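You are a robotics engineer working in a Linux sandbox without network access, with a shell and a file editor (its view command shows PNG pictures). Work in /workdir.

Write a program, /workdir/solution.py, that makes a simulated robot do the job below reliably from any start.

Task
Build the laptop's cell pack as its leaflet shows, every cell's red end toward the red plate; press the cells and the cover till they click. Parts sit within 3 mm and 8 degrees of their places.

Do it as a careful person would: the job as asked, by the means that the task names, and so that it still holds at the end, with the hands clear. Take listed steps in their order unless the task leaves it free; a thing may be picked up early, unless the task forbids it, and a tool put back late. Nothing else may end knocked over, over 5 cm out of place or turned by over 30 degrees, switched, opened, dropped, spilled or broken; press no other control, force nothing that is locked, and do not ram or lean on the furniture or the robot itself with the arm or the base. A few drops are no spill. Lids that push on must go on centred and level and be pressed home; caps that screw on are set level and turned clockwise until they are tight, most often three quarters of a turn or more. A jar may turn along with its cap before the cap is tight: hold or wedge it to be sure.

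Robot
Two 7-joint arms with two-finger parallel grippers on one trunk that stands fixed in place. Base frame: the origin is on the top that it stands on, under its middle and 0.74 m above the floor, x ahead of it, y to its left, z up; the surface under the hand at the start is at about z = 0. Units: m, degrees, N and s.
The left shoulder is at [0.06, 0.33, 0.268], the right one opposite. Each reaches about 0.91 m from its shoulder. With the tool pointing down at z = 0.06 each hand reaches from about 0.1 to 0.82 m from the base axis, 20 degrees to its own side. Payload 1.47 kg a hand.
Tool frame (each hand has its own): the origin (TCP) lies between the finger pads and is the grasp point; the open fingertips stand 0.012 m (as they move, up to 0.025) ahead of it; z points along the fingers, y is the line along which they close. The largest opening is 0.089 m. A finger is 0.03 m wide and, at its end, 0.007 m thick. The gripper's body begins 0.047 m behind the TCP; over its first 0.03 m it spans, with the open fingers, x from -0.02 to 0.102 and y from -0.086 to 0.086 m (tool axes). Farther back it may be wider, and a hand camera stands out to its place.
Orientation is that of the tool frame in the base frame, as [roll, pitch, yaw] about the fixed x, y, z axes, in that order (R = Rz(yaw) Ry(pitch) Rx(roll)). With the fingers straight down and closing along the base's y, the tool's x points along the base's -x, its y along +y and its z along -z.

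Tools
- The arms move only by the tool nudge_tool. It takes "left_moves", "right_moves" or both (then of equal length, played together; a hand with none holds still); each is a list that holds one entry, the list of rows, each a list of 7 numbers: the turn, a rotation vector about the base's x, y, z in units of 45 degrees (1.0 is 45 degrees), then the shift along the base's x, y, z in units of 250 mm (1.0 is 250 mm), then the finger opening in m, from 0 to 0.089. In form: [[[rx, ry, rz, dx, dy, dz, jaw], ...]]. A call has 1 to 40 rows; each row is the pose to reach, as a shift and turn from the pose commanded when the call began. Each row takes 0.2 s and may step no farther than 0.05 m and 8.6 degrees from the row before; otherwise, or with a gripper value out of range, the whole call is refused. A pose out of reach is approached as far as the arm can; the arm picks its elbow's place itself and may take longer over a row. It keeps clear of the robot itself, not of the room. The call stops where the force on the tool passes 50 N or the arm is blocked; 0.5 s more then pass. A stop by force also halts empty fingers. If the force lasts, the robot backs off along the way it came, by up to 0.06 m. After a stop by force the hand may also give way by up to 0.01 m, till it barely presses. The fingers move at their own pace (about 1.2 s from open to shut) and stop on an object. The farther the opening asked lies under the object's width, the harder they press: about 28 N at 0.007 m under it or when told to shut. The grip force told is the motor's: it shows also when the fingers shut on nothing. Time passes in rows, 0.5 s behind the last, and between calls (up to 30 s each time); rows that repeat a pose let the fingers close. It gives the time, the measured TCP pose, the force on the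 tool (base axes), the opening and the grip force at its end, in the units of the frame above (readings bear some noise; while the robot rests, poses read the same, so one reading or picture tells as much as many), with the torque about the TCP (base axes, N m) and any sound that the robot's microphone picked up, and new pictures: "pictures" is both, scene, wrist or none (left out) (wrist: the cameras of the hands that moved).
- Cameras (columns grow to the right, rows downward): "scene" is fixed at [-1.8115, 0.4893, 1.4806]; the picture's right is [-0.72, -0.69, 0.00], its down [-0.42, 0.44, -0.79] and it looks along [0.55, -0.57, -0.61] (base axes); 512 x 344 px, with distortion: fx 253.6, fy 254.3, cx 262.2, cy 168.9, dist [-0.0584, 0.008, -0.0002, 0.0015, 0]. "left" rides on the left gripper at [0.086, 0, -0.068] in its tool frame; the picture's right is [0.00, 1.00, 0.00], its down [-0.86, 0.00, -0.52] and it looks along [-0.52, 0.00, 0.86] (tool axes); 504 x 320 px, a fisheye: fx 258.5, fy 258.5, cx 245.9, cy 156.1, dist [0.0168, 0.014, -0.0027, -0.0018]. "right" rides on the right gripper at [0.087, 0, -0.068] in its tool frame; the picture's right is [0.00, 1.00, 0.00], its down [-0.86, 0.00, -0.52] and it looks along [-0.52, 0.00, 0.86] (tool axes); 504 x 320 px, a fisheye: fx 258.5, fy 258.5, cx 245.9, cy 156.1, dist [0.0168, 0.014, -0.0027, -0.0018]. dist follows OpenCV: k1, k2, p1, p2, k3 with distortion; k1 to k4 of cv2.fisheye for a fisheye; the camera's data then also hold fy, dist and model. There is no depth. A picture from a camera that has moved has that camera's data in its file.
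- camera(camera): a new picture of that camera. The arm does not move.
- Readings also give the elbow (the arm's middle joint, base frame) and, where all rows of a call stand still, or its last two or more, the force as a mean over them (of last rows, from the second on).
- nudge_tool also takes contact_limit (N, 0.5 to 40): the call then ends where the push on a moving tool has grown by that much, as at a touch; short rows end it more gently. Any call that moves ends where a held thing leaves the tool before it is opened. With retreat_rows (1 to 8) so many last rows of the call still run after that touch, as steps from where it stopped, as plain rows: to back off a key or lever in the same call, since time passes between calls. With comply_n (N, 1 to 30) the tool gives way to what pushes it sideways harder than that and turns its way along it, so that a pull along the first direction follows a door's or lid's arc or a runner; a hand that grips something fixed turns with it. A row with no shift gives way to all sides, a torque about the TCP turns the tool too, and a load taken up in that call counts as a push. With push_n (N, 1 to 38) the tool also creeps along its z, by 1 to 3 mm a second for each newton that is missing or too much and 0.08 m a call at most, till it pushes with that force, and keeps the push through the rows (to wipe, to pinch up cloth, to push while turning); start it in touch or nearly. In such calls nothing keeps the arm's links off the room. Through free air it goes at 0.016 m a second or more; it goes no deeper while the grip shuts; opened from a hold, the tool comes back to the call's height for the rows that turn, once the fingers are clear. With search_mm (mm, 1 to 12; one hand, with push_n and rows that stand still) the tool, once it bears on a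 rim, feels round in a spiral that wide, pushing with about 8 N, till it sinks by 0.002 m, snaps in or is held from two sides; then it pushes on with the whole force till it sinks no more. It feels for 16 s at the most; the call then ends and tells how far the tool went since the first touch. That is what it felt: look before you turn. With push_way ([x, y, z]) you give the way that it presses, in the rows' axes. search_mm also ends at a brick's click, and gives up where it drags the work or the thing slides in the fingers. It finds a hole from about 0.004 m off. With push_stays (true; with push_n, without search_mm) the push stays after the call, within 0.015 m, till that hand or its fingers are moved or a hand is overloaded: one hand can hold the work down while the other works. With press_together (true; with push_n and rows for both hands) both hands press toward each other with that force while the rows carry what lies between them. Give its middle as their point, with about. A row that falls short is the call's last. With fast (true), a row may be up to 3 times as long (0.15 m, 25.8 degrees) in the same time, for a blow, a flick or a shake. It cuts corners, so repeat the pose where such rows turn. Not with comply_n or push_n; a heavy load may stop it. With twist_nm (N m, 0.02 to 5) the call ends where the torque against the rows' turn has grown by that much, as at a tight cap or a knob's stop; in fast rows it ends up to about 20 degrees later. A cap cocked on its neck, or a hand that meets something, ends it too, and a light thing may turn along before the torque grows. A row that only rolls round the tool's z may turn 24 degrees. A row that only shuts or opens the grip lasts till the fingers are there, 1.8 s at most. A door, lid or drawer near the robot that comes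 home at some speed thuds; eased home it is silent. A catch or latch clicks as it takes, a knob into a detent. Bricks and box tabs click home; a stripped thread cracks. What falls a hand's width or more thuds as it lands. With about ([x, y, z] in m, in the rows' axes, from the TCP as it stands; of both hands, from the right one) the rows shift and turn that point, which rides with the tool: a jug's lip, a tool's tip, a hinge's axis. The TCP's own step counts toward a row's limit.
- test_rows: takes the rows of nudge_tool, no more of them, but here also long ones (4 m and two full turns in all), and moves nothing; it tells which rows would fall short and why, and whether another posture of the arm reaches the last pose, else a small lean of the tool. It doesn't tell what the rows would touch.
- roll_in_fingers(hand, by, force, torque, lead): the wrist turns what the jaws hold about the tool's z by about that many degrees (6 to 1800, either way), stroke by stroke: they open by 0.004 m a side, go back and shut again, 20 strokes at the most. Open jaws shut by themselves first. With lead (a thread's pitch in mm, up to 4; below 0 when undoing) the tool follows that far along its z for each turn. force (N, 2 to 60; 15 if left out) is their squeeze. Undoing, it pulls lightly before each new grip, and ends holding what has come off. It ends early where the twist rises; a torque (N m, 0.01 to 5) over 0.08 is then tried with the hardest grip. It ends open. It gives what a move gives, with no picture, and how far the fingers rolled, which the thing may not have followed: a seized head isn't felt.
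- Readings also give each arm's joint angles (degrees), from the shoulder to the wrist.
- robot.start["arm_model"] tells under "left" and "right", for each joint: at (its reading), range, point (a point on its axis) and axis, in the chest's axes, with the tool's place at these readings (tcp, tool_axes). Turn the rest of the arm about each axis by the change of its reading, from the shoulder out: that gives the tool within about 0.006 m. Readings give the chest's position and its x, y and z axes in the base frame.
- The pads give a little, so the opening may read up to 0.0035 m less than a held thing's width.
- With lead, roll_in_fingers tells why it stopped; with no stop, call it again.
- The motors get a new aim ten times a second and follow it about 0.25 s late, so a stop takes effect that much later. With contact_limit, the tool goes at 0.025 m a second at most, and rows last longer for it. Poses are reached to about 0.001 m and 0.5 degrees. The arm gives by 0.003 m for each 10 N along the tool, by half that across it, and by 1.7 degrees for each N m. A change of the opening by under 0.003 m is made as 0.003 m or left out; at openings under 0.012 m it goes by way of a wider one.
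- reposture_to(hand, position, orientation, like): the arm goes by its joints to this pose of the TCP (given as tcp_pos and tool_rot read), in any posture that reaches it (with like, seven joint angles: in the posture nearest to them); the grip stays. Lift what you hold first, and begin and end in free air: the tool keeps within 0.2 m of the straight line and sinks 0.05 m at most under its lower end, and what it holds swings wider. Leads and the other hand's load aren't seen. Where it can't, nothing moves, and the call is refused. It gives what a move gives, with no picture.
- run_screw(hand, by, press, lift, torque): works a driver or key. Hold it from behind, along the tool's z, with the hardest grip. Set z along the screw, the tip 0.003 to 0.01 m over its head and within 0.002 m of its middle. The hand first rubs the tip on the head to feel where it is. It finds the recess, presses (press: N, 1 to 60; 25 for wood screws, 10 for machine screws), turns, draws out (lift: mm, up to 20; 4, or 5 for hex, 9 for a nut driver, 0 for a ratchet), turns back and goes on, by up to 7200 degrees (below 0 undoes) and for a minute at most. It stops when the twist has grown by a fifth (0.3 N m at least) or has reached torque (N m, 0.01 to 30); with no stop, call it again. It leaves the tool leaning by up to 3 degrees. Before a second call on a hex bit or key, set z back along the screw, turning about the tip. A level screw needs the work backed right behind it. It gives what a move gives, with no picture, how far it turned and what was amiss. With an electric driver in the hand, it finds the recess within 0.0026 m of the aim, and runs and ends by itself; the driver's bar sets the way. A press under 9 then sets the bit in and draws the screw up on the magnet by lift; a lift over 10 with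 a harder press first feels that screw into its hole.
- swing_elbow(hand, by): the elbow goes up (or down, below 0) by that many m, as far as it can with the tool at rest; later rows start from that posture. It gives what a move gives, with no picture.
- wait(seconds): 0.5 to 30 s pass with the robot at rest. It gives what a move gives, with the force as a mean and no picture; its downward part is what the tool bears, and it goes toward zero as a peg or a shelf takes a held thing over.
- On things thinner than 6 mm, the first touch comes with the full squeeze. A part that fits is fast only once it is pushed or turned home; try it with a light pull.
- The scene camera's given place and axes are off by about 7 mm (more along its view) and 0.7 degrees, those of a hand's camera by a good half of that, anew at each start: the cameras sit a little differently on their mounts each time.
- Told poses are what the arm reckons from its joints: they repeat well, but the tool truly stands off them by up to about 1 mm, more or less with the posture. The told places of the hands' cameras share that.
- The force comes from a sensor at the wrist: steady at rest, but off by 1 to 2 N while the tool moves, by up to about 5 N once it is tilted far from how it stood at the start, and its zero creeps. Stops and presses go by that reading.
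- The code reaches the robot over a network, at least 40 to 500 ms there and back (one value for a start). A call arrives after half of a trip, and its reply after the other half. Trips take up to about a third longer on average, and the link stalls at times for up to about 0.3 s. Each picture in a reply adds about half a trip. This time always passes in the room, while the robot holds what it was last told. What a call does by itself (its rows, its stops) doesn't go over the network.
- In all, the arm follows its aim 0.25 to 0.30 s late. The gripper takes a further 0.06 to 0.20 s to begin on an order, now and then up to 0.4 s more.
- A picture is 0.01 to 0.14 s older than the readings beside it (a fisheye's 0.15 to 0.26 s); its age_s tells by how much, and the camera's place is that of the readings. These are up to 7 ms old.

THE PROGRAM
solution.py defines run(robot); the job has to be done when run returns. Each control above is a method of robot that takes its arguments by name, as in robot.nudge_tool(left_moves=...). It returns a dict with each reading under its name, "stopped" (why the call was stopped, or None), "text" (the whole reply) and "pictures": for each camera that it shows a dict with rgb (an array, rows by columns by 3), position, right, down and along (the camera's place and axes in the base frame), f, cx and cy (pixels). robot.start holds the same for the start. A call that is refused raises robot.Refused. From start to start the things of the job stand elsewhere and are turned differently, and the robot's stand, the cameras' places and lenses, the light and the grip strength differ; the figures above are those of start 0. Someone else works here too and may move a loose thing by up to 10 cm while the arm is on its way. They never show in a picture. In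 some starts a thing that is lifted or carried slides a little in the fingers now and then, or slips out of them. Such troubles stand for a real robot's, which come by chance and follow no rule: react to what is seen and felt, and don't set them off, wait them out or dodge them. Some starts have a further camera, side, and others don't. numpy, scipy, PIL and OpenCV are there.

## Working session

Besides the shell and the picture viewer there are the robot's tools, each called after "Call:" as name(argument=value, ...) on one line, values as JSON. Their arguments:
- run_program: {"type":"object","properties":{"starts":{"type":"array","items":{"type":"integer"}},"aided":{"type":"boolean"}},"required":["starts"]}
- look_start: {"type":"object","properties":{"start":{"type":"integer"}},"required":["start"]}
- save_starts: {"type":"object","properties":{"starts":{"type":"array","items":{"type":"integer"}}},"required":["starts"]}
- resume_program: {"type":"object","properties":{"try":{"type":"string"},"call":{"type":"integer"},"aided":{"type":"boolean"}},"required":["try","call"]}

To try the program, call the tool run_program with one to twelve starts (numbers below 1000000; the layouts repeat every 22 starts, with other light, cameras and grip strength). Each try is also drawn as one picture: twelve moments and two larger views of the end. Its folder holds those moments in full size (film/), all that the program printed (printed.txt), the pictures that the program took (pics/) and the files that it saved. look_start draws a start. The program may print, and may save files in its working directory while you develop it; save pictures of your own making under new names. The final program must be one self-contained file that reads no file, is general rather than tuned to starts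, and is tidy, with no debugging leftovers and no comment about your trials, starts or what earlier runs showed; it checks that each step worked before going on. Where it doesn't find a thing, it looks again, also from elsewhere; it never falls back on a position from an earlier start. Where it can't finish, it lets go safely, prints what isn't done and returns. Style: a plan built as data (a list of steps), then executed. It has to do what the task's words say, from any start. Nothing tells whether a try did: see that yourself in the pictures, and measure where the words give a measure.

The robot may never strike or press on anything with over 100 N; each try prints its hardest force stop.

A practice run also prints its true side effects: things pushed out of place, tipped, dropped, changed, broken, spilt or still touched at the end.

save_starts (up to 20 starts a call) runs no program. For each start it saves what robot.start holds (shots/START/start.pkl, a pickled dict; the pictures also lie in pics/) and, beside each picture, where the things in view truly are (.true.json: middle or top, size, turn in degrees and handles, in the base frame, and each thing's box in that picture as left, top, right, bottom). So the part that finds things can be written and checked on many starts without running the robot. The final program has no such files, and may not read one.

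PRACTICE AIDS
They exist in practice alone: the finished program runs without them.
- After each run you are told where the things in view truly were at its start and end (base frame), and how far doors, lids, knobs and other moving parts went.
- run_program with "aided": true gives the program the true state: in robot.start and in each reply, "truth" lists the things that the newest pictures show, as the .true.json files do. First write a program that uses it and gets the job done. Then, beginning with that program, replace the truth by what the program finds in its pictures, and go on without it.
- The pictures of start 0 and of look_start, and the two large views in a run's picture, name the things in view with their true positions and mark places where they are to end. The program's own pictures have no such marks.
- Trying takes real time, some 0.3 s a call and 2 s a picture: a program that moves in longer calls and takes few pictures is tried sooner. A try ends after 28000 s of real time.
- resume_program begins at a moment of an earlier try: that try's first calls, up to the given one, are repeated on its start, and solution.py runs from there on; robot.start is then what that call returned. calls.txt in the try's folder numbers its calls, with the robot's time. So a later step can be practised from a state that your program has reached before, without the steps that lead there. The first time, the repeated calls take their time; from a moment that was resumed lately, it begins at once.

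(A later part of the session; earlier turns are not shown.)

```bash
cd /workdir && cat src/g_motion.py src/h_bench.py
```

```text
# ---------------------------------------------------------------- moving the arms

CLUTTER = 0.03
HAND_BERTH = 0.013   # the robot does not let a hand come nearer to its posts
MAST = [(-0.03, 0, 0.9, 0.04), (0, 0, 0.08, 0.056)]
HEAD = (np.array([[0.0, 0.0, 0.85]]), np.array([0.1]))
GIVE = 0.3 * MM
JOINT_WEIGHTS = np.array([1.0, 1.0, 0.8, 0.8, 0.5, 0.5, 0.2])


def column(side):
    """The posts that an arm stands on: x, y, top and radius."""
    return [(*shoulder(side)[:2], 0.3, 0.068), (*shoulder(side)[:2], 0.076, 0.081)]


def awkwardness(side, joints):
    """A cost for a low elbow, a wrist that is bent backward and a wrung upper arm."""
    return (2 * ramp(links(side, joints)[0][:, 2, 2], 0.5, 0.2) + 2.5 * ramp(joints[:, 5], 0.4, 0)
            + 1.5 * ramp(abs(joints[:, 2]), 1.9, 2.7))


def span(kind, hold):
    """A held part's width between the fingers, in mm."""
    return kind.size[abs(hold[1, :3]).argmax()]


class Room:
    """The walls ahead and to the left, and the stands. Until these are seen, the far half of the table is taken."""

    def __init__(self):
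        self.walls = np.array([0.7, 0.5])
        self.stands = None

    def gaps(self, middles, radii):
        gaps = [(self.walls - middles[..., :2]).min(-1) - 0.02]
        if self.stands is None:
            gaps.append(np.maximum(0.38 - middles[..., 0], middles[..., 2] - 0.275))
        gaps += [STAND.hull.gaps(carried(inverse(place), middles)) - 0.006 for place in self.stands or ()]
        return np.min(gaps, 0) - radii

    def find_walls(self, views):
        """The table stands in a corner: the walls are where it ends."""
        points, maps, _ = overhead(views, 0.0, 2.2)
        table = cv2.morphologyEx(np.uint8(maps['table'] > 0.7), cv2.MORPH_OPEN, np.ones((11, 11), np.uint8)) > 0
        if table.any():
            self.walls = np.maximum(self.walls, np.quantile(points[table][:, :2], 0.998, axis=0) - 0.01)

    def find_stands(self, views):
        """Finds the stands, and notes in the pictures what they hide."""
        found = []
        for view in views:
            del view.covers[1:]
        for _, place in spot(views, STAND, 0.25, 2.0):
            if all(distance(place, other) > 0.39 for other in found) and place[0, 3] > 0.3:
                found.append(place)
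        self.stands = max(found, self.stands or [], key=len)
        for view in views:
            view.covers += [(STAND.shape, place) for place in self.stands]


@dataclass
class Visit:
    """A pose of one arm's tool, and the postures on its way straight up from there."""
    arm: 'Arm'
    tool: np.ndarray
    rise: float
    way: np.ndarray
    gap: float
    load: tuple
    cost: float

    @property
    def hover(self):
        return raised(self.tool, self.rise)

    def balls(self):
        middles, radii = arm_balls(self.arm.side, self.way[[0, -1]], self.gap, self.load)
        return middles.reshape(-1, 3), np.tile(radii, 2)


class Body:
    """The robot, with its latest readings."""

    def __init__(self, robot):
        self.robot, self.reply, self.room = robot, robot.start, Room()
        self.clicks = 0
        self.leeway = 0.0   # how much closer than otherwise the arms may come to things
        self.random = np.random.default_rng(0)
        self.arms = [Arm(self, side) for side in SIDES]

    def call(self, control, **arguments):
        try:
            self.reply = getattr(self.robot, control)(**arguments)
        except self.robot.Refused as refusal:
            raise Trouble(f'{control} was refused: {refusal}') from refusal
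        self.clicks += any(sound in str(self.reply.get('heard')) for sound in ('snap', 'click'))
        return self.reply['stopped']


class Arm:
    def __init__(self, body, side):
        self.body, self.side = body, side
        self.mount = CAMERA_MOUNT.copy()
        self.aim, self.jaw = self.tool, FULL_GAP
        self.held, self.hold = None, None
        self.shunned, self.barred = [], []   # postures and tool poses that have failed

    def reading(self, name):
        return np.array(self.body.reply[f'{self.side}_{name}'])

    @property
    def tool(self):
        return pose(*self.reading('tcp_pos'), *self.reading('tool_rot')[::-1])

    @property
    def joints(self):
        return np.radians(self.reading('joint angles'))

    @property
    def gap(self):
        return float(self.reading('finger_gap'))

    @property
    def other(self):
        return next(arm for arm in self.body.arms if arm is not self)

    @property
    def load(self):
        return self.held.kind.balls(self.hold) if self.held else ()

    def balls(self):
        return arm_balls(self.side, self.joints, self.gap, self.load)

    def grips(self, kind, hold):
        width = span(kind, hold) * MM
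        return abs(self.gap - width) < min(3 * MM, 0.6 * width)

    @property
    def holds(self):
        return self.grips(self.held.kind, self.hold)

    def clearances(self, joints, gap, load, other=None, low=False):
        """For each posture, the gaps to the room, the table and the robot. When low, the fingers may come down."""
        middles, radii = arm_balls(self.side, joints, gap, load)
        fore, wrist = np.s_[FIRST_FOREARM_BALL:], np.s_[FIRST_WRIST_BALL:]
        padded = radii + HAND_BERTH * (np.arange(len(radii)) >= FIRST_HAND_BALL)
        gaps = [self.body.room.gaps(middles, radii), ball_gaps(middles, radii, *HEAD),
                *(post_gaps(middles, padded, post) for post in MAST + column(self.other.side)),
                (middles[..., 2] - radii - CLUTTER)[..., :len(ARM_BALLS) if low else None],
                *(post_gaps(middles[..., fore, :], padded[fore], post) for post in column(self.side)),
                ball_gaps(middles[..., wrist, :], radii[wrist],
                          middles[..., :FIRST_FOREARM_BALL, :], radii[:FIRST_FOREARM_BALL])]
        if other:
            gaps.append(ball_gaps(middles, radii, *other) - 0.01)
        return np.stack([each.min(-1) for each in gaps], -1) + self.body.leeway

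    def visit(self, tool, rise=0.0, gap=FULL_GAP, load=(), start=None):
        """The best way for this arm to come down to a pose from so far above, or None if there is none."""
        if any(in_line(tool, barred) and tool[2, 3] < barred[2, 3] + 0.01 for barred in self.barred):
            return None
        joints = postures(self.side, tool)
        joints = joints[limit_margin(joints) > 4]
        for shunned in self.shunned:
            joints = joints[abs(joints - shunned).max(1) > 0.25]
        if not len(joints):
            return None
        start = self.joints if start is None else start

        def costs(ways):
            room = self.clearances(ways, gap, load, low=True).min((1, 2))
            margin = limit_margin(ways).min(1)
            agility = np.linalg.svd(jacobian(self.side, ways), compute_uv=False)[..., -1].min(1)
            effort = np.linalg.norm((ways[:, -1] - start) * JOINT_WEIGHTS, axis=1)
            cost = (3 * ramp(room, 0.05, 0) ** 2 + 2 * ramp(margin, 20, 4) ** 2 + 2 * ramp(agility, 0.1, 0.02) ** 2
                    + awkwardness(self.side, ways[:, 0]) + 0.4 * effort)
            return np.where((room > 0) & (margin > 4) & (agility > 0.02), cost, np.inf)

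        cost = costs(joints[:, None])
        best = np.argsort(cost)[:np.isfinite(cost).sum()]
        if not len(best):
            return None
        ways = follow(self.side, joints[np.r_[best[:6], best[6::4]]], np.array([0, 0, rise]))
        cost = costs(ways)
        return Visit(self, tool, rise, ways[cost.argmin()], gap, load, cost.min()) if np.isfinite(cost.min()) else None

    def route(self, goal, other):
        """Postures that lead to the goal on straight lines of the joints, clear of everything."""
        start, gap, load = self.joints, self.gap, self.load
        at_ends = self.clearances(np.array([start, goal]), gap, load, other)

        def free(joints):
            from_ends = np.linalg.norm((joints[:, None] - [start, goal]) * JOINT_WEIGHTS, axis=-1)
            needed = np.minimum((at_ends + 0.03 * from_ends[..., None]).min(1), 0.02) - 0.004
            return (self.clearances(joints, gap, load, other) > needed).all(1) & (limit_margin(joints) > -1)

        random, nodes, tested = self.body.random, np.array([start, goal]), {}
        for spread in (0.0, 0.25, 0.5, 0.9):
            if spread:
                extra = start + random.uniform(0, 1, (300, 1)) * (goal - start)
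                extra += random.normal(0, spread, extra.shape) * random.uniform(0.3, 1, (300, 1))
                nodes = np.vstack([nodes, extra[free(extra) & (limit_margin(extra) > 8)][:60]])
            lengths = np.linalg.norm((nodes[:, None] - nodes) * JOINT_WEIGHTS, axis=-1) + 0.1
            for _ in range(500):
                for edge in (edge for edge, passable in tested.items() if not passable):
                    lengths[edge] = lengths[edge[::-1]] = 0
                before = dijkstra(lengths, indices=0, return_predecessors=True)[1]
                if before[1] < 0:
                    break
                path = [1]
                while path[0]:
                    path.insert(0, before[path[0]])
                for edge in zip(path, path[1:]):
                    if edge not in tested:
                        ends = nodes[list(edge)]
                        tested[edge] = free(np.linspace(*ends, 3 + int(abs(ends[1] - ends[0]).max() / 0.05))).all()
                    if not tested[edge]:
                        break
                else:
                    return list(nodes[path[1:]])
        self.shunned.append(goal)
        raise Trouble(f'the {self.side} arm finds no free way')

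    def reposture(self, goal, tool):
        """Tells whether the robot found a way to the posture."""
        try:
            stopped = self.body.call('reposture_to', hand=self.side, position=tool[:3, 3].tolist(),
                                     orientation=Rotation.from_matrix(tool[:3, :3]).as_euler('xyz', True).tolist(),
                                     like=np.degrees(goal).tolist())
        except Trouble:
            return False
        self.settle(tool)
        if stopped:
            raise Trouble(f'the {self.side} arm was stopped on its way: {stopped}')
        return True

    def swing(self, goal, tool=None):
        """Goes to a posture by the joints, in parts that the robot keeps to; tells whether it did."""
        track = links(self.side, np.linspace(self.joints, goal, 13))[0][:, 5]
        astray = np.linalg.norm(track - np.linspace(track[0], track[-1], 13), axis=1).max()
        stride = np.degrees(abs(goal - self.joints)[:6].max())
        short = stride < 50 and astray < 0.12 and track[:, 2].min() > track[[0, -1], 2].min() - 0.03
        tool = tool_pose(self.side, goal) if tool is None else tool
        if short and self.reposture(goal, tool):
            middles = arm_balls(self.side, np.array([goal, self.joints]))[0]
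            return np.linalg.norm(middles[0] - middles[1], axis=1).max() < 0.045
        if stride > 14 or stride > 4 and distance(self.tool, tool) > 0.05:
            return self.swing((self.joints + goal) / 2) and self.swing(goal, tool)
        try:
            self.move(tool, 0.02)
        except Trouble:
            return False
        return True

    def travel(self, goal, tool=None, tries=3):
        for _ in range(tries):
            *stops, _ = self.route(goal, self.other.balls())
            if all(self.swing(stop) for stop in stops) and self.swing(goal, tool):
                return
        self.shunned.append(goal)
        raise Trouble(f'the {self.side} arm does not get to its posture')

    def park(self, clear_of):
        """Gets out of the way of these balls, unless it is already."""
        def parked(room):
            gaps = ball_gaps(*self.balls(), *clear_of)
            return gaps.min() > 0.005 and gaps[SHOULDER_BALLS:].min() > room and self.tool[2, 3] > 0.2

        if parked(0.06):
            return
        spots = [pose(*shoulder(self.side)[:2], height, SIDES[self.side] * angle) @ pose(reach) @ DOWN
                 for angle, reach, height in product(range(-75, 136, 30), (0.2, 0.32), (0.34, 0.5))]
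        joints = np.vstack([postures(self.side, spot)[::5] for spot in spots])
        joints[:, 6] = np.clip(self.joints[6], -2.6, 2.6)
        room = self.clearances(joints, self.gap, self.load, self.other.balls()).min(1)
        gaps = ball_gaps(*arm_balls(self.side, joints, self.gap, self.load), *clear_of)
        cost = (np.linalg.norm((joints - self.joints) * JOINT_WEIGHTS, axis=1) + awkwardness(self.side, joints)
                + 10 * ramp(gaps.min(1), 0.04, 0) + 4 * ramp(gaps[:, FIRST_FOREARM_BALL:].min(1), 0.25, 0.05))
        cost[(limit_margin(joints) < 10) | (room < 0.02) | (gaps.min(1) < 0.01)] = np.inf
        for _ in range(4 if np.isfinite(cost).any() else 0):
            goal = joints[cost.argmin()]
            cost[abs(joints - goal).max(1) < 0.4] += 2
            with suppress(Trouble):
                self.travel(goal, tries=1)
            if parked(0.01):
                return
        raise Trouble(f'the {self.side} arm cannot make way')

    def go_above(self, visit, *later):
        """Goes to the top of a visit's way, the other arm making way for this visit and the later ones."""
        try:
            self.other.park([np.concatenate(each) for each in zip(*(each.balls() for each in (visit, *later)))])
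        except Trouble:
            self.shunned.append(visit.way[0])
            raise
        self.travel(visit.way[-1], visit.hover)

    def settle(self, aim):
        """Keeps track of the pose that the arm is told to hold, which lies near the one that it reads."""
        shift, turn = difference(self.tool, aim)
        self.aim = self.tool
        self.aim[:3, 3] += np.clip(shift, -0.7 * MM, 0.7 * MM)
        self.aim[:3, :3] = Rotation.from_rotvec(np.clip(turn, -0.005, 0.005)).as_matrix() @ self.aim[:3, :3]

    def rows(self, target, stride, rests=0):
        shift, turn = difference(self.aim, target)
        count = int(np.ceil(max(np.linalg.norm(shift) / stride, np.linalg.norm(turn) / 0.14, 0.1)))
        shares = np.r_[np.linspace(0, 1, min(count, 40 - rests) + 1)[1:], np.ones(rests)]
        rows = [[*(share * np.degrees(turn) / 45), *(share * shift / 0.25), self.jaw] for share in shares]
        return {f'{self.side}_moves': [np.array(rows).tolist()]}

    def move(self, target, stride=0.03, rests=0, **options):
        """Moves through free air on a straight line."""
        stopped = self.body.call('nudge_tool', **self.rows(target, stride, rests), **options)
        self.settle(target)
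        if stopped:
            raise Trouble(f'the {self.side} hand was {stopped}')
        self.expect(target)

    def lift(self):
        if self.tool[2, 3] < 0.09:
            self.move(raised(self.aim, 0.1 - self.tool[2, 3]))

    def expect(self, target):
        if distance(self.tool, target) > 3.5 * MM:
            self.barred.append(target)
< truncated lines 326-618 >
... of a thin part that may lie in any way near a point, with how sure each is; the best first."""
        if not views:
            return []
        alike = {'black': (SHELL, COVER, CELL, *THIN), 'white': THIN}.get(kind.paint, (CELL, kind))
        known = [(Shape(part.kind.hull, margin=2 * MM), part.place)
                 for part in self.parts if part.kind.upright in alike]
        known += [(Shape(COVER.shape.solids[1]), part.place) for part in self.every(COVER) if kind.paint == 'white']
        known += [(Shape(STAND.hull, margin=0.015), place) for place in self.body.room.stands]
        cues = [partial(colour_cue, kind, known)] + ([strip_cue] if kind.paint == 'black' else [])
        guesses = [guess for cue in cues
                   for guess in strewn(views, kind, cue, middle, reach,
                                       lambda points: self.heights(points, 0.02) + 4 * MM, self.body.random)[:6]]
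        fits = [(score, self.fit_stray(kind, views, guess)) for score, guess in guesses if score > 0.03]
        return sorted(((np.sqrt(score) * each.match ** 2, each) for score, each in fits), key=lambda each: -each[0])

    def stray_part(self, kind, views, place):
        """The part for the fit of a thin one. The board's connector tells which way round it is."""
        def contrast(way):
            connector, other_end = (carried(way, CONNECTOR * [end, 1, 1]) for end in (1, -1))
            return max((view.lightness(connector) / view.lightness(other_end) for view in views
                        if unit(view.camera[:3, 3] - way[:3, 3]) @ way[:3, 1] < -0.2
                        and view.shows(np.vstack([connector, other_end])).all()), default=0)

        ways = [place @ pose(yaw=yaw, roll=roll) for yaw in (0, 180) for roll in (0, 180)]
        marked = [way for way in ways if kind is BOARD and contrast(way) > 1.45]
        place = max(marked, key=contrast) if marked else max(ways, key=lambda way: way[2, 2] - way[2, 1])
        if abs(place[2, 1]) > abs(place[2, 2]):
            part = Part(LYING[kind], place @ ON_SIDE)
        elif kind is BOARD and (not marked or place[2, 2] < 0):
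            part = Part(INVERTED_BOARD, place @ DOWN if place[2, 2] < 0 else place)
        else:
            part = Part(kind if place[2, 2] > 0.99 else LEANING[kind], place)
        part.place = self.grounded(part, 3 * MM, 1.2 * MM)
        return part

    # -- going to look

    def look_from(self, arm, tool):
        visit = arm.visit(tool, 0.0, arm.gap if arm.held else FULL_GAP, arm.load)
        if visit:
            with suppress(Trouble):
                arm.go_above(visit)
                if not arm.held and arm.jaw < FULL_GAP:
                    arm.grip(FULL_GAP)
                return arm.look()
        return None

    def look_out(self, side, x, y, yaw):
        arm = next(arm for arm in self.body.arms if arm.side == side)
        return self.look_from(arm, pose(x, y, LOOKOUT_HEIGHT, yaw) @ DOWN)

    def look_at(self, place, height, yaws, arms=None):
        """A picture from above a place, with the hand that gets there most easily."""
        tools = [pose(*place[:2, 3], height, heading(place) + yaw) @ pose(shift) @ DOWN
                 for yaw in yaws for shift in (0.0, -0.05)]
        visits = [arm.visit(tool) for arm in arms or self.body.arms for tool in tools]
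        for visit in sorted(filter(None, visits), key=lambda visit: visit.cost)[:3]:
            view = self.look_from(visit.arm, visit.tool)
            if view:
                return view
        return None

    def look_across(self, place, height, yaws=(90, 270)):
        """Pictures of a place from several sides."""
        return list(filter(None, (self.look_at(place, height, (yaw, yaw + 30, yaw - 30)) for yaw in yaws)))

    def look_for_stray(self, lost, place):
        """Looks for a thin part round a place, then closely at both its faces; gives the part if it is found."""
        kind, tried, best = lost.kind.upright, [], (0.11, None, None)
        views = self.look_across(place, 0.14, (90, 0, 270))
        for sure, guess in self.stray_fits(kind, views, place[:3, 3], 0.12):
            new = all(distance(guess.place, other) > 0.025 for other in tried)
            if new and sure > 0.035 and len(tried) < 3 and best[0] < 0.22:
                tried.append(guess.place)
                close = self.look_across(guess.place, 0.085)
                for sure, found in self.stray_fits(kind, views + close, guess.place[:3, 3], 0.025)[:1]:
                    if sure > best[0] and found.match > 0.45:
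                        best = sure, found.place, close
        _, place, close = best
        if place is None:
            return None
        for other in self.parts:
            if close and not other.kind.thin and other.gaps(place[:3, 3]) < 0.05:
                self.track(other, close, [(kind.shape, place)])
        part = self.stray_part(kind, views + close, place)
        if part.kind is lost.kind and distance(part.place, lost.place) < 0.01:
            part.failures = lost.failures
        self.lost.remove(lost)
        self.parts.append(part)
        return part

    def search_for_stray(self, lost):
        spots = [pose(x, y) for x in (0.13, 0.3, 0.47) for y in np.arange(-0.55, 0.8, 0.18)]
        spots = sorted(spots, key=lambda spot: distance(spot, lost.place))[:10]
        turn = pose(yaw=self.body.random.uniform(30, 60))
        return any(self.look_for_stray(lost, spot @ turn) for spot in [levelled(lost.place, 0.0)] + spots)

    def search(self, kind, near=None):
        """Looks round for missing things of a kind, first where one was last."""
        lookouts = LOOKOUTS + FURTHER_LOOKOUTS
        if near is not None:
            view = self.look_at(near, 0.24, QUARTERS)
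            self.register(kind, [view] if view else [])
            lookouts = sorted(lookouts, key=lambda lookout: np.hypot(*(near[:2, 3] - lookout[1:3])))
        for lookout in lookouts:
            if not self.missing(kind):
                return
            view = self.look_out(*lookout)
            self.register(kind, [view] if view else [])

    def recover(self, lost):
        """Looks for a thing that is not where it was, and gives it if it is found; a thin one as a new part.
        What stands in a rack is read anew when it is needed."""
        kind = lost.kind
        self.parts = [each for each in self.parts if each is not lost and (each.base is not lost or kind is SHELL)]
        if kind.thin:
            lost.local, lost.base = lost.place, None
            if lost not in self.lost:
                self.lost.append(lost)
            return self.look_for_stray(lost, levelled(lost.place, 0.0))
        lost.failures.clear()
        known = list(self.parts)
        self.search(kind, lost.place)
        found = [each for each in self.parts if each not in known]
        if found:
            lost.place = found[0].place if kind in DIRECTED else turned_like(found[0].place, lost.place)
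            self.parts.remove(found[0])
        if found or kind is not CELL:
            self.parts.append(lost)
        return lost if found else None

    def missed(self, part):
        """Looks for a thing that a close picture does not show; gives the trouble that this makes."""
        return Trouble(f'the {part.kind.name} is not where it was', 1 if self.recover(part) else 4)

    def calibrate(self, arm):
        """Finds how the hand's camera sits on its mount, on a thing that it can easily look at from all round."""
        def effort(part):
            visits = [arm.visit(pose(*part.place[:2, 3], 0.1, heading(part.place) + yaw) @ DOWN) for yaw in QUARTERS]
            return sum(min(visit.cost, 6) if visit else 6 for visit in visits) - 4 * (part.kind is SHELL)

        targets = sorted((part for part in self.parts if part.kind is not CELL), key=effort)
        return any(self.calibrate_on(arm, part) for part in targets[:1] + targets)

    def calibrate_on(self, arm, part):
        shape, views, places = self.shape(part.kind), [], []
        for height, yaw in ((0.2, 90), (0.1, 90), (0.1, 180), (0.1, 270), (0.1, 0)):
            view = self.look_at(part.place, height, (yaw, yaw + 35, yaw - 35)[:3 if views else 1], [arm])
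            if view and not views:
                self.track(part, [view])
            found = view and fit([view], shape, part.place, (10, 10, 4, 1, 1, 5), (16, 8, 4, 2, 2))
            if found and found.match > 0.5:
                views.append(view)
                places.append(found.place)
                part.place = levelled(found.place, part.kind.height)
        if len(views) < 4:
            return False
        mount, place, match = adjust_mount(views, shape, places, part.place)
        if match < 0.5:
            return False
        arm.mount[:], part.place = mount, place
        return True

    def take_stock(self, kinds):
        self.body.room.find_stands(self.overview)
        self.parts = self.every(SHELL)
        for kind in kinds:
            self.register(kind, self.overview)

    def survey(self):
        """Looks over the table, calibrates the hands' cameras and reads the pictures anew."""
        start = self.body.reply['pictures']
        self.overview = [arm.view(start[arm.side]) if arm.side in start else arm.look() for arm in self.body.arms]
        for lookout in LOOKOUTS:
            self.body.room.find_walls(self.overview)
            self.overview += filter(None, [self.look_out(*lookout)])
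        self.take_stock((SHELL, COVER, PLATE_RACK, BOARD_RACK))
        self.find(SHELL)
        for arm in self.body.arms:
            self.calibrate(arm)
        self.take_stock((COVER, PLATE_RACK, BOARD_RACK, CELL_REST, CELL))
        for rack in self.every(BOARD_RACK):
            with suppress(Trouble):
                self.find_board(rack)

    def find(self, kind):
        """The loose things of a kind. They are looked for if none is known, or if one has been lost."""
        if not self.loose(kind) and not kind.thin:
            self.search(kind)
        elif not self.loose(kind) and self.missing(kind):
            rack_kind, read_rack = (BOARD_RACK, self.find_board) if kind is BOARD else (PLATE_RACK, self.find_plates)
            rack = self.find(rack_kind)[0]
            read_rack(rack)
            if not self.loose(kind):
                self.lost.append(Part(kind, rack.place))
        for lost in [part for part in self.lost if part.kind.upright is kind]:
            self.search_for_stray(lost)
        if not self.loose(kind):
            raise Trouble(f'no {kind.name} was found', weight=10)
        return self.loose(kind)

    def close_view(self, part, yaws, height=0.12):
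        view = self.look_at(part.place, height, yaws)
        if not view:
            raise Trouble(f'no hand can look at the {part.kind.name}')
        if not self.track(part, [view]):
            raise self.missed(part)
        return view

    def find_plates(self, rack):
        """Tells the plates in the rack by the colour of their upper edges."""
        view = self.close_view(rack, (90, 270))
        self.parts = [part for part in self.parts if part.base is not rack]
        edge, readings, slots = box(range(-20, 21, 5), [0], (6.5, 8)), [], {}
        for slot in (pose(x * MM, 0, 13.8 * MM, 90) for x in SLOTS):
            shares = {paint: np.nan_to_num(view.share(colour, carried(rack.place @ slot, edge)))
                      for paint, colour in (('red', 'red'), ('black', 'dark'), ('white', 'white'))}
            shares['black'] -= shares['red']
            readings.append((max(shares.values()), max(shares, key=shares.get), slot))
        for share, paint, slot in sorted(readings, key=lambda reading: -reading[0]):
            if share > 0.35 and self.missing(PLATES[paint]):
                slots[paint] = slot[0, 3]
                self.parts.append(Part(PLATES[paint], slot, rack))
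        if slots.get('red', 0) > slots.get('black', 0):
            for part in (part for part in self.parts if part.base is rack):
                part.local = part.local @ HALF_TURN

    def find_board(self, rack):
        """The board's white connector marks its leading end, on the face with the chips."""
        found = None
        for yaws in ((90, 270), (90,), (270,)):
            view = self.close_view(rack, yaws, 0.08)
            slot = pose(z=14 * MM)
            if carried(inverse(rack.place), view.camera[:3, 3])[1] > 0:
                slot = slot @ HALF_TURN
            board = Part(BOARD, slot, rack)
            if self.track_thin(board, [view], ()):
                ends = [view.lightness(carried(board.place, CONNECTOR * [way, 1, 1])) for way in (1, -1)]
                if ends[0] > 1.45 * ends[1]:
                    found = board
                    break
                found = Part(BOARD, board.local @ HALF_TURN, rack)
        if found:
            self.parts.append(found)

    def free_room(self, ignored):
        """A grid of points on the table, and how far each is from the nearest thing but the ignored one."""
        points, maps, _ = overhead(self.overview, 0.0)
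        bare = np.uint8(maps['table'] > 0.7)
        bare[ignored.gaps(points + [0, 0, ignored.place[2, 3]]) < 0.015] = 1
        for part in (part for part in self.parts if part is not ignored):
            bare[part.gaps(points + [0, 0, part.place[2, 3]]) < MM] = 0
        for part in self.lost:
            bare[np.linalg.norm(points - part.place[:3, 3], axis=-1) < 0.03] = 0
        return points, cv2.distanceTransform(bare, cv2.DIST_L2, 5) * PITCH

    def room_about(self, part):
        """A function that tells for any points how far they are from the things other than this one."""
        points, room = self.free_room(part)
        return lambda spots: sample(room, (spots - points[0, 0])[None, :, 1::-1] / PITCH)[0]

    def free_places(self, part):
        """Places on the bare table with room for a thing and the fingers."""
        points, room = self.free_room(part)
        return points[::7, ::7][room[::7, ::7] > max(part.kind.size[0] * MM / 2 + 0.015, 0.045)]

    def roomy_place(self):
        """The place near the shell's own that leaves the hands the most room beside the arms' columns."""
        room = self.room_about(self.shell)
        spine, outline = box(range(-80, 81, 20), [0], [0]), box(range(-110, 111, 10), (-29, 0, 29), [0])

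        def cost(step):
            place = self.shell.place @ pose(step[0] * MM, step[1] * MM, 0, step[2])
            apart = min(np.linalg.norm((carried(place, spine) - shoulder(side))[:, :2], axis=1).min() for side in SIDES)
            return (max(0.195 - apart, 0) + 3 * max(0.015 - room(carried(place, outline)).min(), 0)
                    + 0.2 * MM * np.linalg.norm(step))

        steps = [step for step in product(range(-35, 36, 5), range(-35, 36, 5), range(-12, 13, 4))
                 if np.hypot(*step[:2]) <= 36]
        x, y, yaw = min(steps, key=cost)
        return self.shell.place @ pose(x * MM, y * MM, 0, yaw)
```

```bash
cd /workdir && sed -n 282,415p src/i_job.py
```

```text
        if part.base or on_table and part not in self.bench.in_the_way():
            yield part.place, Part(part.kind, part.place)
        if not part.base:
            points, (attitude, kind) = self.bench.free_places(part), resting(part.kind, hold)
            handy = np.array([0.33, 0.5 * (shell[1, 3] + shoulder(arm.side)[1] / 3), 0])
            points = points[np.argsort(np.linalg.norm(points - handy, axis=1))][:96:8]
            for point, turn in product(points, (0, 180, 90, 270)):
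                place = pose(*point, heading(shell) + turn)
                yield place @ attitude, Part(kind, raised(place, kind.height))

    def leads_on(self, step, part):
        """Whether a hand can take a part further: a lying one squarely, and the step's own to its seat."""
        if part.kind in LYING.values():
            way = self.choose(None, [part], 2.5)
            return bool(way) and squarely_held(way[0].hold) and way[0].opening > part.kind.size[1] * MM + 6 * MM
        return bool(self.choose(step if part.kind is step.kind else None, [part], 10))

    def stopover(self, step, arm, part, hold):
        """A visit that lays a part down; for a step, at a place that leads on."""
        for place, laid in self.resting_places(arm, part, hold):
            put = self.visit_holding(arm, part.kind, hold, place @ inverse(hold))
            if put and (not step or put.cost < 5 and self.leads_on(step, laid)):
                return put
        return None

    def way_to_take(self, step, parts):
        """A grasp and its visits that lead to the seat, or else to a stopover; with ever less room if need be."""
        ready = all(part.kind is step.kind for part in parts)
        for leeway, dearest in product(LEEWAYS, (12, 16, np.inf)):
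            self.body.leeway = leeway
            way = self.choose(step, parts, dearest) if ready else None
            if way:
                return way
            way = self.choose(None, parts, dearest)
            if way and self.stopover(step if ready else None, way[1].arm, way[0].part, way[0].hold):
                return way
        return None

    # -- handling

    def lift_hands(self):
        for arm in self.body.arms:
            arm.lift()

    def home_in(self, arm, grasp, visit):
        """Looks at a part from ever closer; gives the tool's pose for the grasp."""
        part, views = grasp.part, [arm.look()]
        while True:
            before = part.place
            for each in filter(None, (part.base, part)):
                if not self.bench.track(each, views[-2:]) and not self.bench.track(each, views[-1:]):
                    raise self.bench.missed(each)
            tool = part.place @ grasp.tool
            shift, turn = difference(visit.tool, tool)
            if np.linalg.norm(shift) > 0.012 or np.linalg.norm(turn) > 0.25:
                part.failures.clear()
                raise Trouble(f'the {part.kind.name} has moved')
            if len(views) > 2 or len(views) > 1 and distance(before, part.place) < 2 * MM:
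                return tool
            views.append(arm.look(raised(tool, 0.032)))

    def take(self, grasp, visit, *later):
        arm, part = visit.arm, grasp.part
        part.failures.append((arm, grasp.tool))
        arm.go_above(visit, *later)
        arm.grip(grasp.opening)
        tool = self.home_in(arm, grasp, visit)
        arm.move(raised(tool, 0.02))
        flat = part.kind in LYING.values()
        touched = arm.feel(raised(tool, -2 * MM), 2.0) if flat else arm.feel(tool, 4.0, 3 * MM)
        if arm.tool[2, 3] > tool[2, 3] + 2.5 * MM:
            raise Trouble(f'the fingers do not get down beside the {part.kind.name}')
        if not grasp.firm:
            self.roll_aside(arm, grasp)
            raise Trouble('the cell had to be rolled to where the hand has room')
        if flat and touched:
            arm.push(PINCH_PUSH * GIVE)
        if not self.close_on(arm, grasp):
            arm.grip(grasp.opening)
            if part.kind.thin and not part.base:
                arm.lift()
                self.bench.recover(part)
            raise Trouble(f'the {part.kind.name} is not between the fingers')
        arm.held, arm.hold = part, gripped(inverse(arm.tool) @ part.place)
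        part.failures.clear()
        arm.move(raised(arm.tool, 0.015), 5 * MM)
        arm.move(raised(tool, RISE))

    def close_on(self, arm, grasp):
        """Shuts the fingers; tells whether they hold the part. If they have caught the ribs of a cell's rest as well,
        they take hold again higher up."""
        part, width = grasp.part, span(grasp.part.kind, grasp.hold) * MM
        arm.grip(max(width - SQUEEZE, 0))
        if part.kind is CELL and 0.8 * MM < arm.gap - width < 3 * MM:
            arm.grip(grasp.opening)
            arm.move(raised(arm.tool, 3.5 * MM))
            part.place = raised(part.place, 3.5 * MM)
            arm.grip(width - SQUEEZE)
        return arm.grips(part.kind, grasp.hold)

    def roll_aside(self, arm, grasp):
        """Rolls a cell between the open fingers to the side that the hand leans to."""
        part, start = grasp.part, arm.tool
        arm.feel(pose(*part.place[:3, 1] * np.copysign(0.024, grasp.tool[1, 3])) @ arm.aim, 5.0, 2 * MM)
        part.place = pose(*0.8 * difference(start, arm.tool)[0]) @ part.place
        arm.lift()

    def shove(self, part):
        """Moves a fallen part with the shut fingers to where they have more room beside it."""
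        visits = self.choose_shove(part)
        if not visits:
            return
        first, last = visits
        arm = first.arm
        arm.go_above(first, last)
        arm.barred.append(first.tool)
        arm.grip(0.0)
        arm.move(raised(first.tool, 0.02))
        if arm.feel(raised(first.tool, -3 * MM), 2.0):
            arm.push(2 * GIVE)
        start = arm.tool
        arm.feel(pose(*difference(first.tool, last.tool)[0]) @ arm.aim, 18.0, 4 * MM)
        part.place = pose(*difference(start, arm.tool)[0]) @ part.place
        arm.lift()

    def check_grip(self, arm):
        if not arm.holds:
            raise Trouble(f'the {arm.held.kind.name} has slipped out')

    def measure_hold(self, arm, view):
        """Sees whether the held part has slid in the fingers."""
        kind, place = arm.held.kind, arm.tool @ arm.hold
        bare = copy(view)
        bare.load = []
```

```bash
cd /workdir && sed -n 318,420p src/g_motion.py; echo ------------; sed -n 1,225p src/h_bench.py
```

```text
    def lift(self):
        if self.tool[2, 3] < 0.09:
            self.move(raised(self.aim, 0.1 - self.tool[2, 3]))

    def expect(self, target):
        if distance(self.tool, target) > 3.5 * MM:
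            self.barred.append(target)
            raise Trouble(f'the {self.side} hand falls short')

    def feel(self, target, force=3.0, stride=1.5 * MM):
        """Moves on a straight line till something is touched; tells whether that was so."""
        idle = self.reading('force')
        stopped = self.body.call('nudge_tool', **self.rows(target, stride), contact_limit=force)
        self.settle(self.tool if stopped else target)
        touched = bool(stopped) or np.linalg.norm(self.reading('force') - idle) > 0.6 * force
        if not touched:
            self.expect(target)
        return touched

    def wiggle(self):
        """Slides the held thing round in small circles under a light push, so that it drops over a rim."""
        count = np.arange(1, 25)
        size = np.minimum(0.3 + count / 20, 1) * (count < 24)
        rows = np.zeros((24, 7))
        rows[:, 2] = size * np.sin(1.25 * count) / 45
        rows[:, 3:5] = (size * [np.cos(count * np.pi / 4), np.sin(count * np.pi / 4)]).T * 2.2 * MM / 0.25
        rows[:, 6] = self.jaw
        self.body.call('nudge_tool', **{f'{self.side}_moves': [rows.tolist()]}, push_n=5)
        self.aim = raised(self.tool, -GIVE * self.reading('force')[2])

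    def push(self, depth, aside=(0.0, 0.0)):
        """Aims that much lower and aside, against whatever is there; tells whether the arm bore it."""
        target = pose(*aside, -depth) @ self.aim
        stopped = self.body.call('nudge_tool', **self.rows(target, 2 * MM, 2))
        self.aim = self.tool if stopped else target
        return not stopped

    def grip(self, opening):
        self.jaw = float(opening)
        if self.body.call('nudge_tool', **self.rows(self.aim, 1.0)):
            self.settle(self.tool)

    def view(self, picture):
        covers = [(hand_shape(self.gap), self.tool)] + [(STAND.shape, place) for place in self.body.room.stands or ()]
        load = [(self.held.kind.shape, self.tool @ self.hold)] if self.held else []
        return View(picture, self.tool, self.mount, covers, load)

    def look(self, target=None):
        """A picture of the hand's camera, after a move if there is a target."""
        self.move(self.aim if target is None else target, rests=0 if target is None else 2, pictures='wrist')
        return self.view(self.body.reply['pictures'][self.side])


------------
# ---------------------------------------------------------------- keeping track of the things

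# Where the hands look from: side, x, y and yaw. The later ones are for things that the first do not show.
LOOKOUTS = [('left', 0.3, 0.3, 0), ('left', 0.3, 0.3, 180), ('left', 0.3, 0.55, 180), ('left', 0.3, 0.55, 0),
            ('right', 0.3, -0.25, 0), ('right', 0.3, -0.25, 180), ('right', 0.3, 0.02, 180), ('right', 0.3, 0.02, 0)]
FURTHER_LOOKOUTS = [('right', 0.48, 0.0, 180), ('right', 0.48, -0.3, 180), ('left', 0.48, 0.3, 180),
                    ('right', 0.25, -0.5, 180), ('right', 0.3, -0.5, 0), ('left', 0.3, 0.75, 180),
                    ('left', 0.3, 0.75, 0), ('left', 0.48, 0.55, 180), ('left', 0.2, 0.15, 120),
                    ('right', 0.2, -0.15, 240), ('left', 0.2, 0.52, 270), ('right', 0.2, -0.52, 90)]
LOOKOUT_HEIGHT = 0.34
SHELL_FLOOR = 2.5 * MM
DIRECTED = (SHELL, COVER, CELL)
BARCODE = box(range(-38, 25), (1.5, 3, 4.5), [10])
RED_END = box((25, 27, 29), (-3, 0, 3), [8.5])
CONNECTOR = box((33, 36, 39, 42), [-2.5], (1, 3, 5))
FLAT, SLOPING, FREE = (10, 10, 0, 0, 0, 10), (10, 10, 5, 0, 10, 10), (10, 10, 5, 10, 10, 10)


def levelled(place, height):
    return pose(*place[:2, 3], height, heading(place))


def lifted(place, view, height):
    """The place, so much higher on a picture's line of sight."""
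    toward_eye = view.camera[:3, 3] - place[:3, 3]
    return pose(*toward_eye * height / toward_eye[2]) @ place


def turned_like(place, other):
    """The place, or the same turned end for end if that is more like the other."""
    return place if place[:3, 0] @ other[:3, 0] >= 0 else place @ HALF_TURN


def fit_thing(kind, shape, views, guesses, slack, reaches=(8, 4, 2, 2), covers=()):
    """The best fit from several guesses, tried till one is trusted. A cell matches only with its red end right."""
    fits = []
    for guess in guesses:
        fits.append(fit(views, shape, guess, slack, reaches, covers))
        if kind is CELL:
            redness = views[-1].share('red', carried(fits[-1].place, RED_END))
            fits[-1].match *= 0.4 + 0.6 * ramp(np.nan_to_num(redness, nan=0.3), 0.05, 0.4)
        if fits[-1].match >= kind.trusted:
            break
    return max(fits, key=lambda each: each.match)


def filling(kind):
    """Points throughout a thing."""
    return box(*(np.linspace(-0.45, 0.45, 5) * each for each in kind.size))


def slid(place, shifts=(0, 7, -7)):
    return [place @ pose(shift * MM) for shift in shifts]


def heights_of(parts, points, margin):
    """How high those of the things reach that are within a margin of these points."""
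    heights = np.zeros(points.shape[:-1])
    for part in parts:
        local = carried(inverse(part.place), points)[..., :2]
        if abs(local).max(-1).min() < 0.11 + margin:
            for low, high in zip(*part.kind.blocks):
                over = ((local > low[:2] - margin) & (local < high[:2] + margin)).all(-1)
                heights = np.maximum(heights, over * (part.place[2, 3] + high[2]))
    return heights


def bedded(place, beds):
    """A cell's place once it has sunk onto the table and these things."""
    level, stations = levelled(place, CELL.height), box(np.linspace(-29, 29, 14), [0], [0])
    ground = np.column_stack([stations[:, 0], heights_of(beds, carried(level, stations), 0.0)])
    slope, height = max((np.polyfit(*np.transpose(ends), 1) for ends in product(ground[:7], ground[7:])),
                        key=lambda line: line[1])
    return raised(level, height) @ pose(pitch=-np.degrees(slope))


class Bench:
    """What lies where."""

    def __init__(self, body):
        self.body, self.parts, self.overview = body, [], []
        self.lost = []   # thin parts that have gone missing, each where it was last
        self.shell_shape = Shape(*SHELL.shape.solids, *mark_solids())

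    def every(self, kind):
        return [part for part in self.parts if part.kind.upright is kind]

    def missing(self, kind):
        """How many things of a kind there is no trace of."""
        return kind.count - sum(part.kind.upright is kind for part in self.parts + self.lost)

    def loose(self, kind):
        return [part for part in self.every(kind) if part.base is not self.shell]

    @property
    def shell(self):
        return next(iter(self.every(SHELL)), None)

    def lies_on_shell(self, place):
        return bool(self.shell) and self.shell.gaps(np.r_[place[:2, 3], 5 * MM]) < 0

    def in_the_way(self):
        """The loose cells and the cover, where they leave no room for a finger beside a part that lies flat."""
        flat = [carried(part.place, filling(part.kind)) for part in self.parts if part.kind in LYING.values()]
        return [part for part in self.loose(CELL) + self.loose(COVER)
                if any(part.gaps(body).min() < 0.015 and body[:, 2].max() < part.place[2, 3] for body in flat)]

    def shape(self, kind):
        return self.shell_shape if kind is SHELL else kind.shape

    def heights(self, points, margin, ignored=None):
        return heights_of([part for part in self.parts if part is not ignored], points, margin)

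    def seat(self, part, seat):
        part.base, part.local = self.shell, seat
        if part not in self.parts:
            self.parts.append(part)
        self.lost = [each for each in self.lost if each is not part]
        self.shell_shape = Shape(*self.shell_shape.solids, *(solid.moved(seat) for solid in part.kind.shape.solids))

    # -- reading pictures

    def measure(self, kind, views, guesses, covers=()):
        """Fits a thing that lies on the table. A cell or the cover may also lie higher, on something."""
        found = fit_thing(kind, self.shape(kind), views, [levelled(each, kind.height) for each in guesses], FLAT,
                          covers=covers)
        if kind is CELL:
            return self.measure_cell(views, guesses, covers, found)
        return self.measure_cover(views, guesses, covers, found) if kind is COVER else found

    def beds(self, view, place, covers):
        """The racks and rests near a cell, each with where a picture shows it."""
        fits = {part: fit([view], part.kind.shape, part.place, FLAT, covers=[(CELL.shape, place), *covers])
                for part in self.parts if part.kind.paint == 'pink' and part.gaps(place[:3, 3]) < 0.04}
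        return {part: Part(part.kind, found.place) for part, found in fits.items() if found.match > 0.5}

    def measure_cell(self, views, guesses, covers, lying):
        beds = self.beds(views[-1], lying.place, covers)
        for _ in range(2 if beds else 0):
            start = lifted(lying.place, views[-1], (bedded(lying.place, beds.values()) - lying.place)[2, 3])
            lying = fit_thing(CELL, CELL.shape, views, [bedded(start, beds.values())], FLAT, covers=covers)
        free = max((fit_thing(CELL, CELL.shape, views, starts, SLOPING, covers=covers)
                    for starts in ([lying.place], [lifted(lying.place, views[-1], 5 * MM)], guesses)),
                   key=lambda each: each.match)
        slope, height = (free.place - lying.place)[2, [0, 3]]
        body = carried(free.place, filling(CELL))
        propped = any(part.gaps(body).min() < 6 * MM for part in self.parts
                      if part.kind is not CELL and part not in beds)
        higher = height > 1.8 * MM or abs(slope) > 0.05 and height > 0
        return free if higher and free.match >= lying.match + (0 if propped else 0.1) else lying

    def measure_cover(self, views, guesses, covers, flat):
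        """The bar code on the cover's label tells which way round it is."""
        guesses = guesses + [raised(flat.place, 7 * MM) @ pose(roll=roll) for roll in (14, -14)]
        free = max((fit(views, COVER.shape, guess, FREE, covers=covers) for guess in guesses),
                   key=lambda each: each.match)
        found = free if free.match > flat.match + 0.02 and free.place[2, 3] > COVER.height + 3 * MM else flat
        found.place = min(found.place, found.place @ HALF_TURN,
                          key=lambda place: views[-1].lightness(carried(place, BARCODE)))
        return found

    def sightings(self, kind, view, covers=()):
        """Fits of all loose things of a kind that a picture shows, with how sure each is."""
        found = []
        for score, guess in spot([view], kind, 0.25 if kind is CELL else 0.45):
            if any(part.base and part.gaps(guess[:3, 3]) < -2 * MM for part in self.every(kind)):
                continue
            on_shell = kind in (CELL, COVER) and self.lies_on_shell(guess)
            guesses = [lifted(guess, view, height * MM) for height in ((8, 16, 0) if on_shell else (0,))]
            best = max((self.measure(kind, [view], [each @ turn for each in guesses], covers)
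                        for turn in ((pose(), HALF_TURN) if kind in (SHELL, CELL) else (pose(),))),
                       key=lambda each: each.match)
            if best.match > (0.6 if on_shell else 0.5):
                found.append((score * best.match, best))
        return found

    def register(self, kind, views):
        """Adds the things of a kind that are missing, as far as these pictures show them."""
        found = [(sure / (1 + distance(each.place, view.camera) ** 2 * 5), each.place)
                 for view in views for sure, each in self.sightings(kind, view)]
        for _, place in sorted(found, key=lambda each: -each[0]):
            taken = any(other.gaps(place[:3, 3]) < 5 * MM for other in self.every(kind))
            if not taken and self.missing(kind):
                self.parts.append(Part(kind, place))

    def track(self, part, views, covers=()):
        """Updates a thing's place from close pictures; tells whether they show it."""
        if part.kind.thin:
            return self.track_thin(part, views, covers)
        found = self.measure(part.kind, views, slid(part.place), covers)
        if found.match < part.kind.trusted:
            others = [other for other in self.every(part.kind) if other is not part]
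            fits = [each for _, each in self.sightings(part.kind, views[-1], covers)
                    if distance(each.place, part.place) < 0.15
                    and all(other.gaps(each.place[:3, 3]) > 0 for other in others)]
            found = max([found] + fits, key=lambda each: each.match)
        if found.match < 0.5:
            return False
        part.place = found.place if part.kind in DIRECTED else turned_like(found.place, part.place)
        return True

    def track_thin(self, part, views, covers):
        along = 0.7 if part.kind is BOARD else 3   # the ends of the standing board hardly show from above
        found = fit(views, part.kind.shape, part.place, (along, 2, 0.2, 0, 0, 3), (4, 2, 2), covers)
        if found.match < 0.45:
            return False
        part.place = found.place
        return True

    def grounded(self, part, down, up):
        """A thin part's place, moved onto what lies under it if that is no farther down or up than given."""
        length, width, height = np.array(part.kind.size) / 2
        underside = carried(part.place, box(np.linspace(-length, length, 25), np.linspace(-width, width, 5), [-height]))
        gaps = underside[:, 2] - self.heights(underside, -0.3 * MM)
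        gap = gaps[gaps > -up].min(initial=1.0)
        return raised(part.place, -gap if gap < down else 0)

    def fit_stray(self, kind, views, guess):
        """Fits a thin part that stands or lies level, or leans on something if that fits better."""
        covers = [(part.kind.opaque, part.place) for part in self.parts if part.gaps(guess[:3, 3]) < 0.06]

        def fitted(shape, start, slack, turn):
            """The fit's merit, which allows for what is hidden, and the fit. It counts less if it is inside a thing."""
            found = fit(views, shape, start, slack, (6, 4, 2, 2), covers)
            whole, place = agreement(views, shape, found.place), found.place @ inverse(turn)
```

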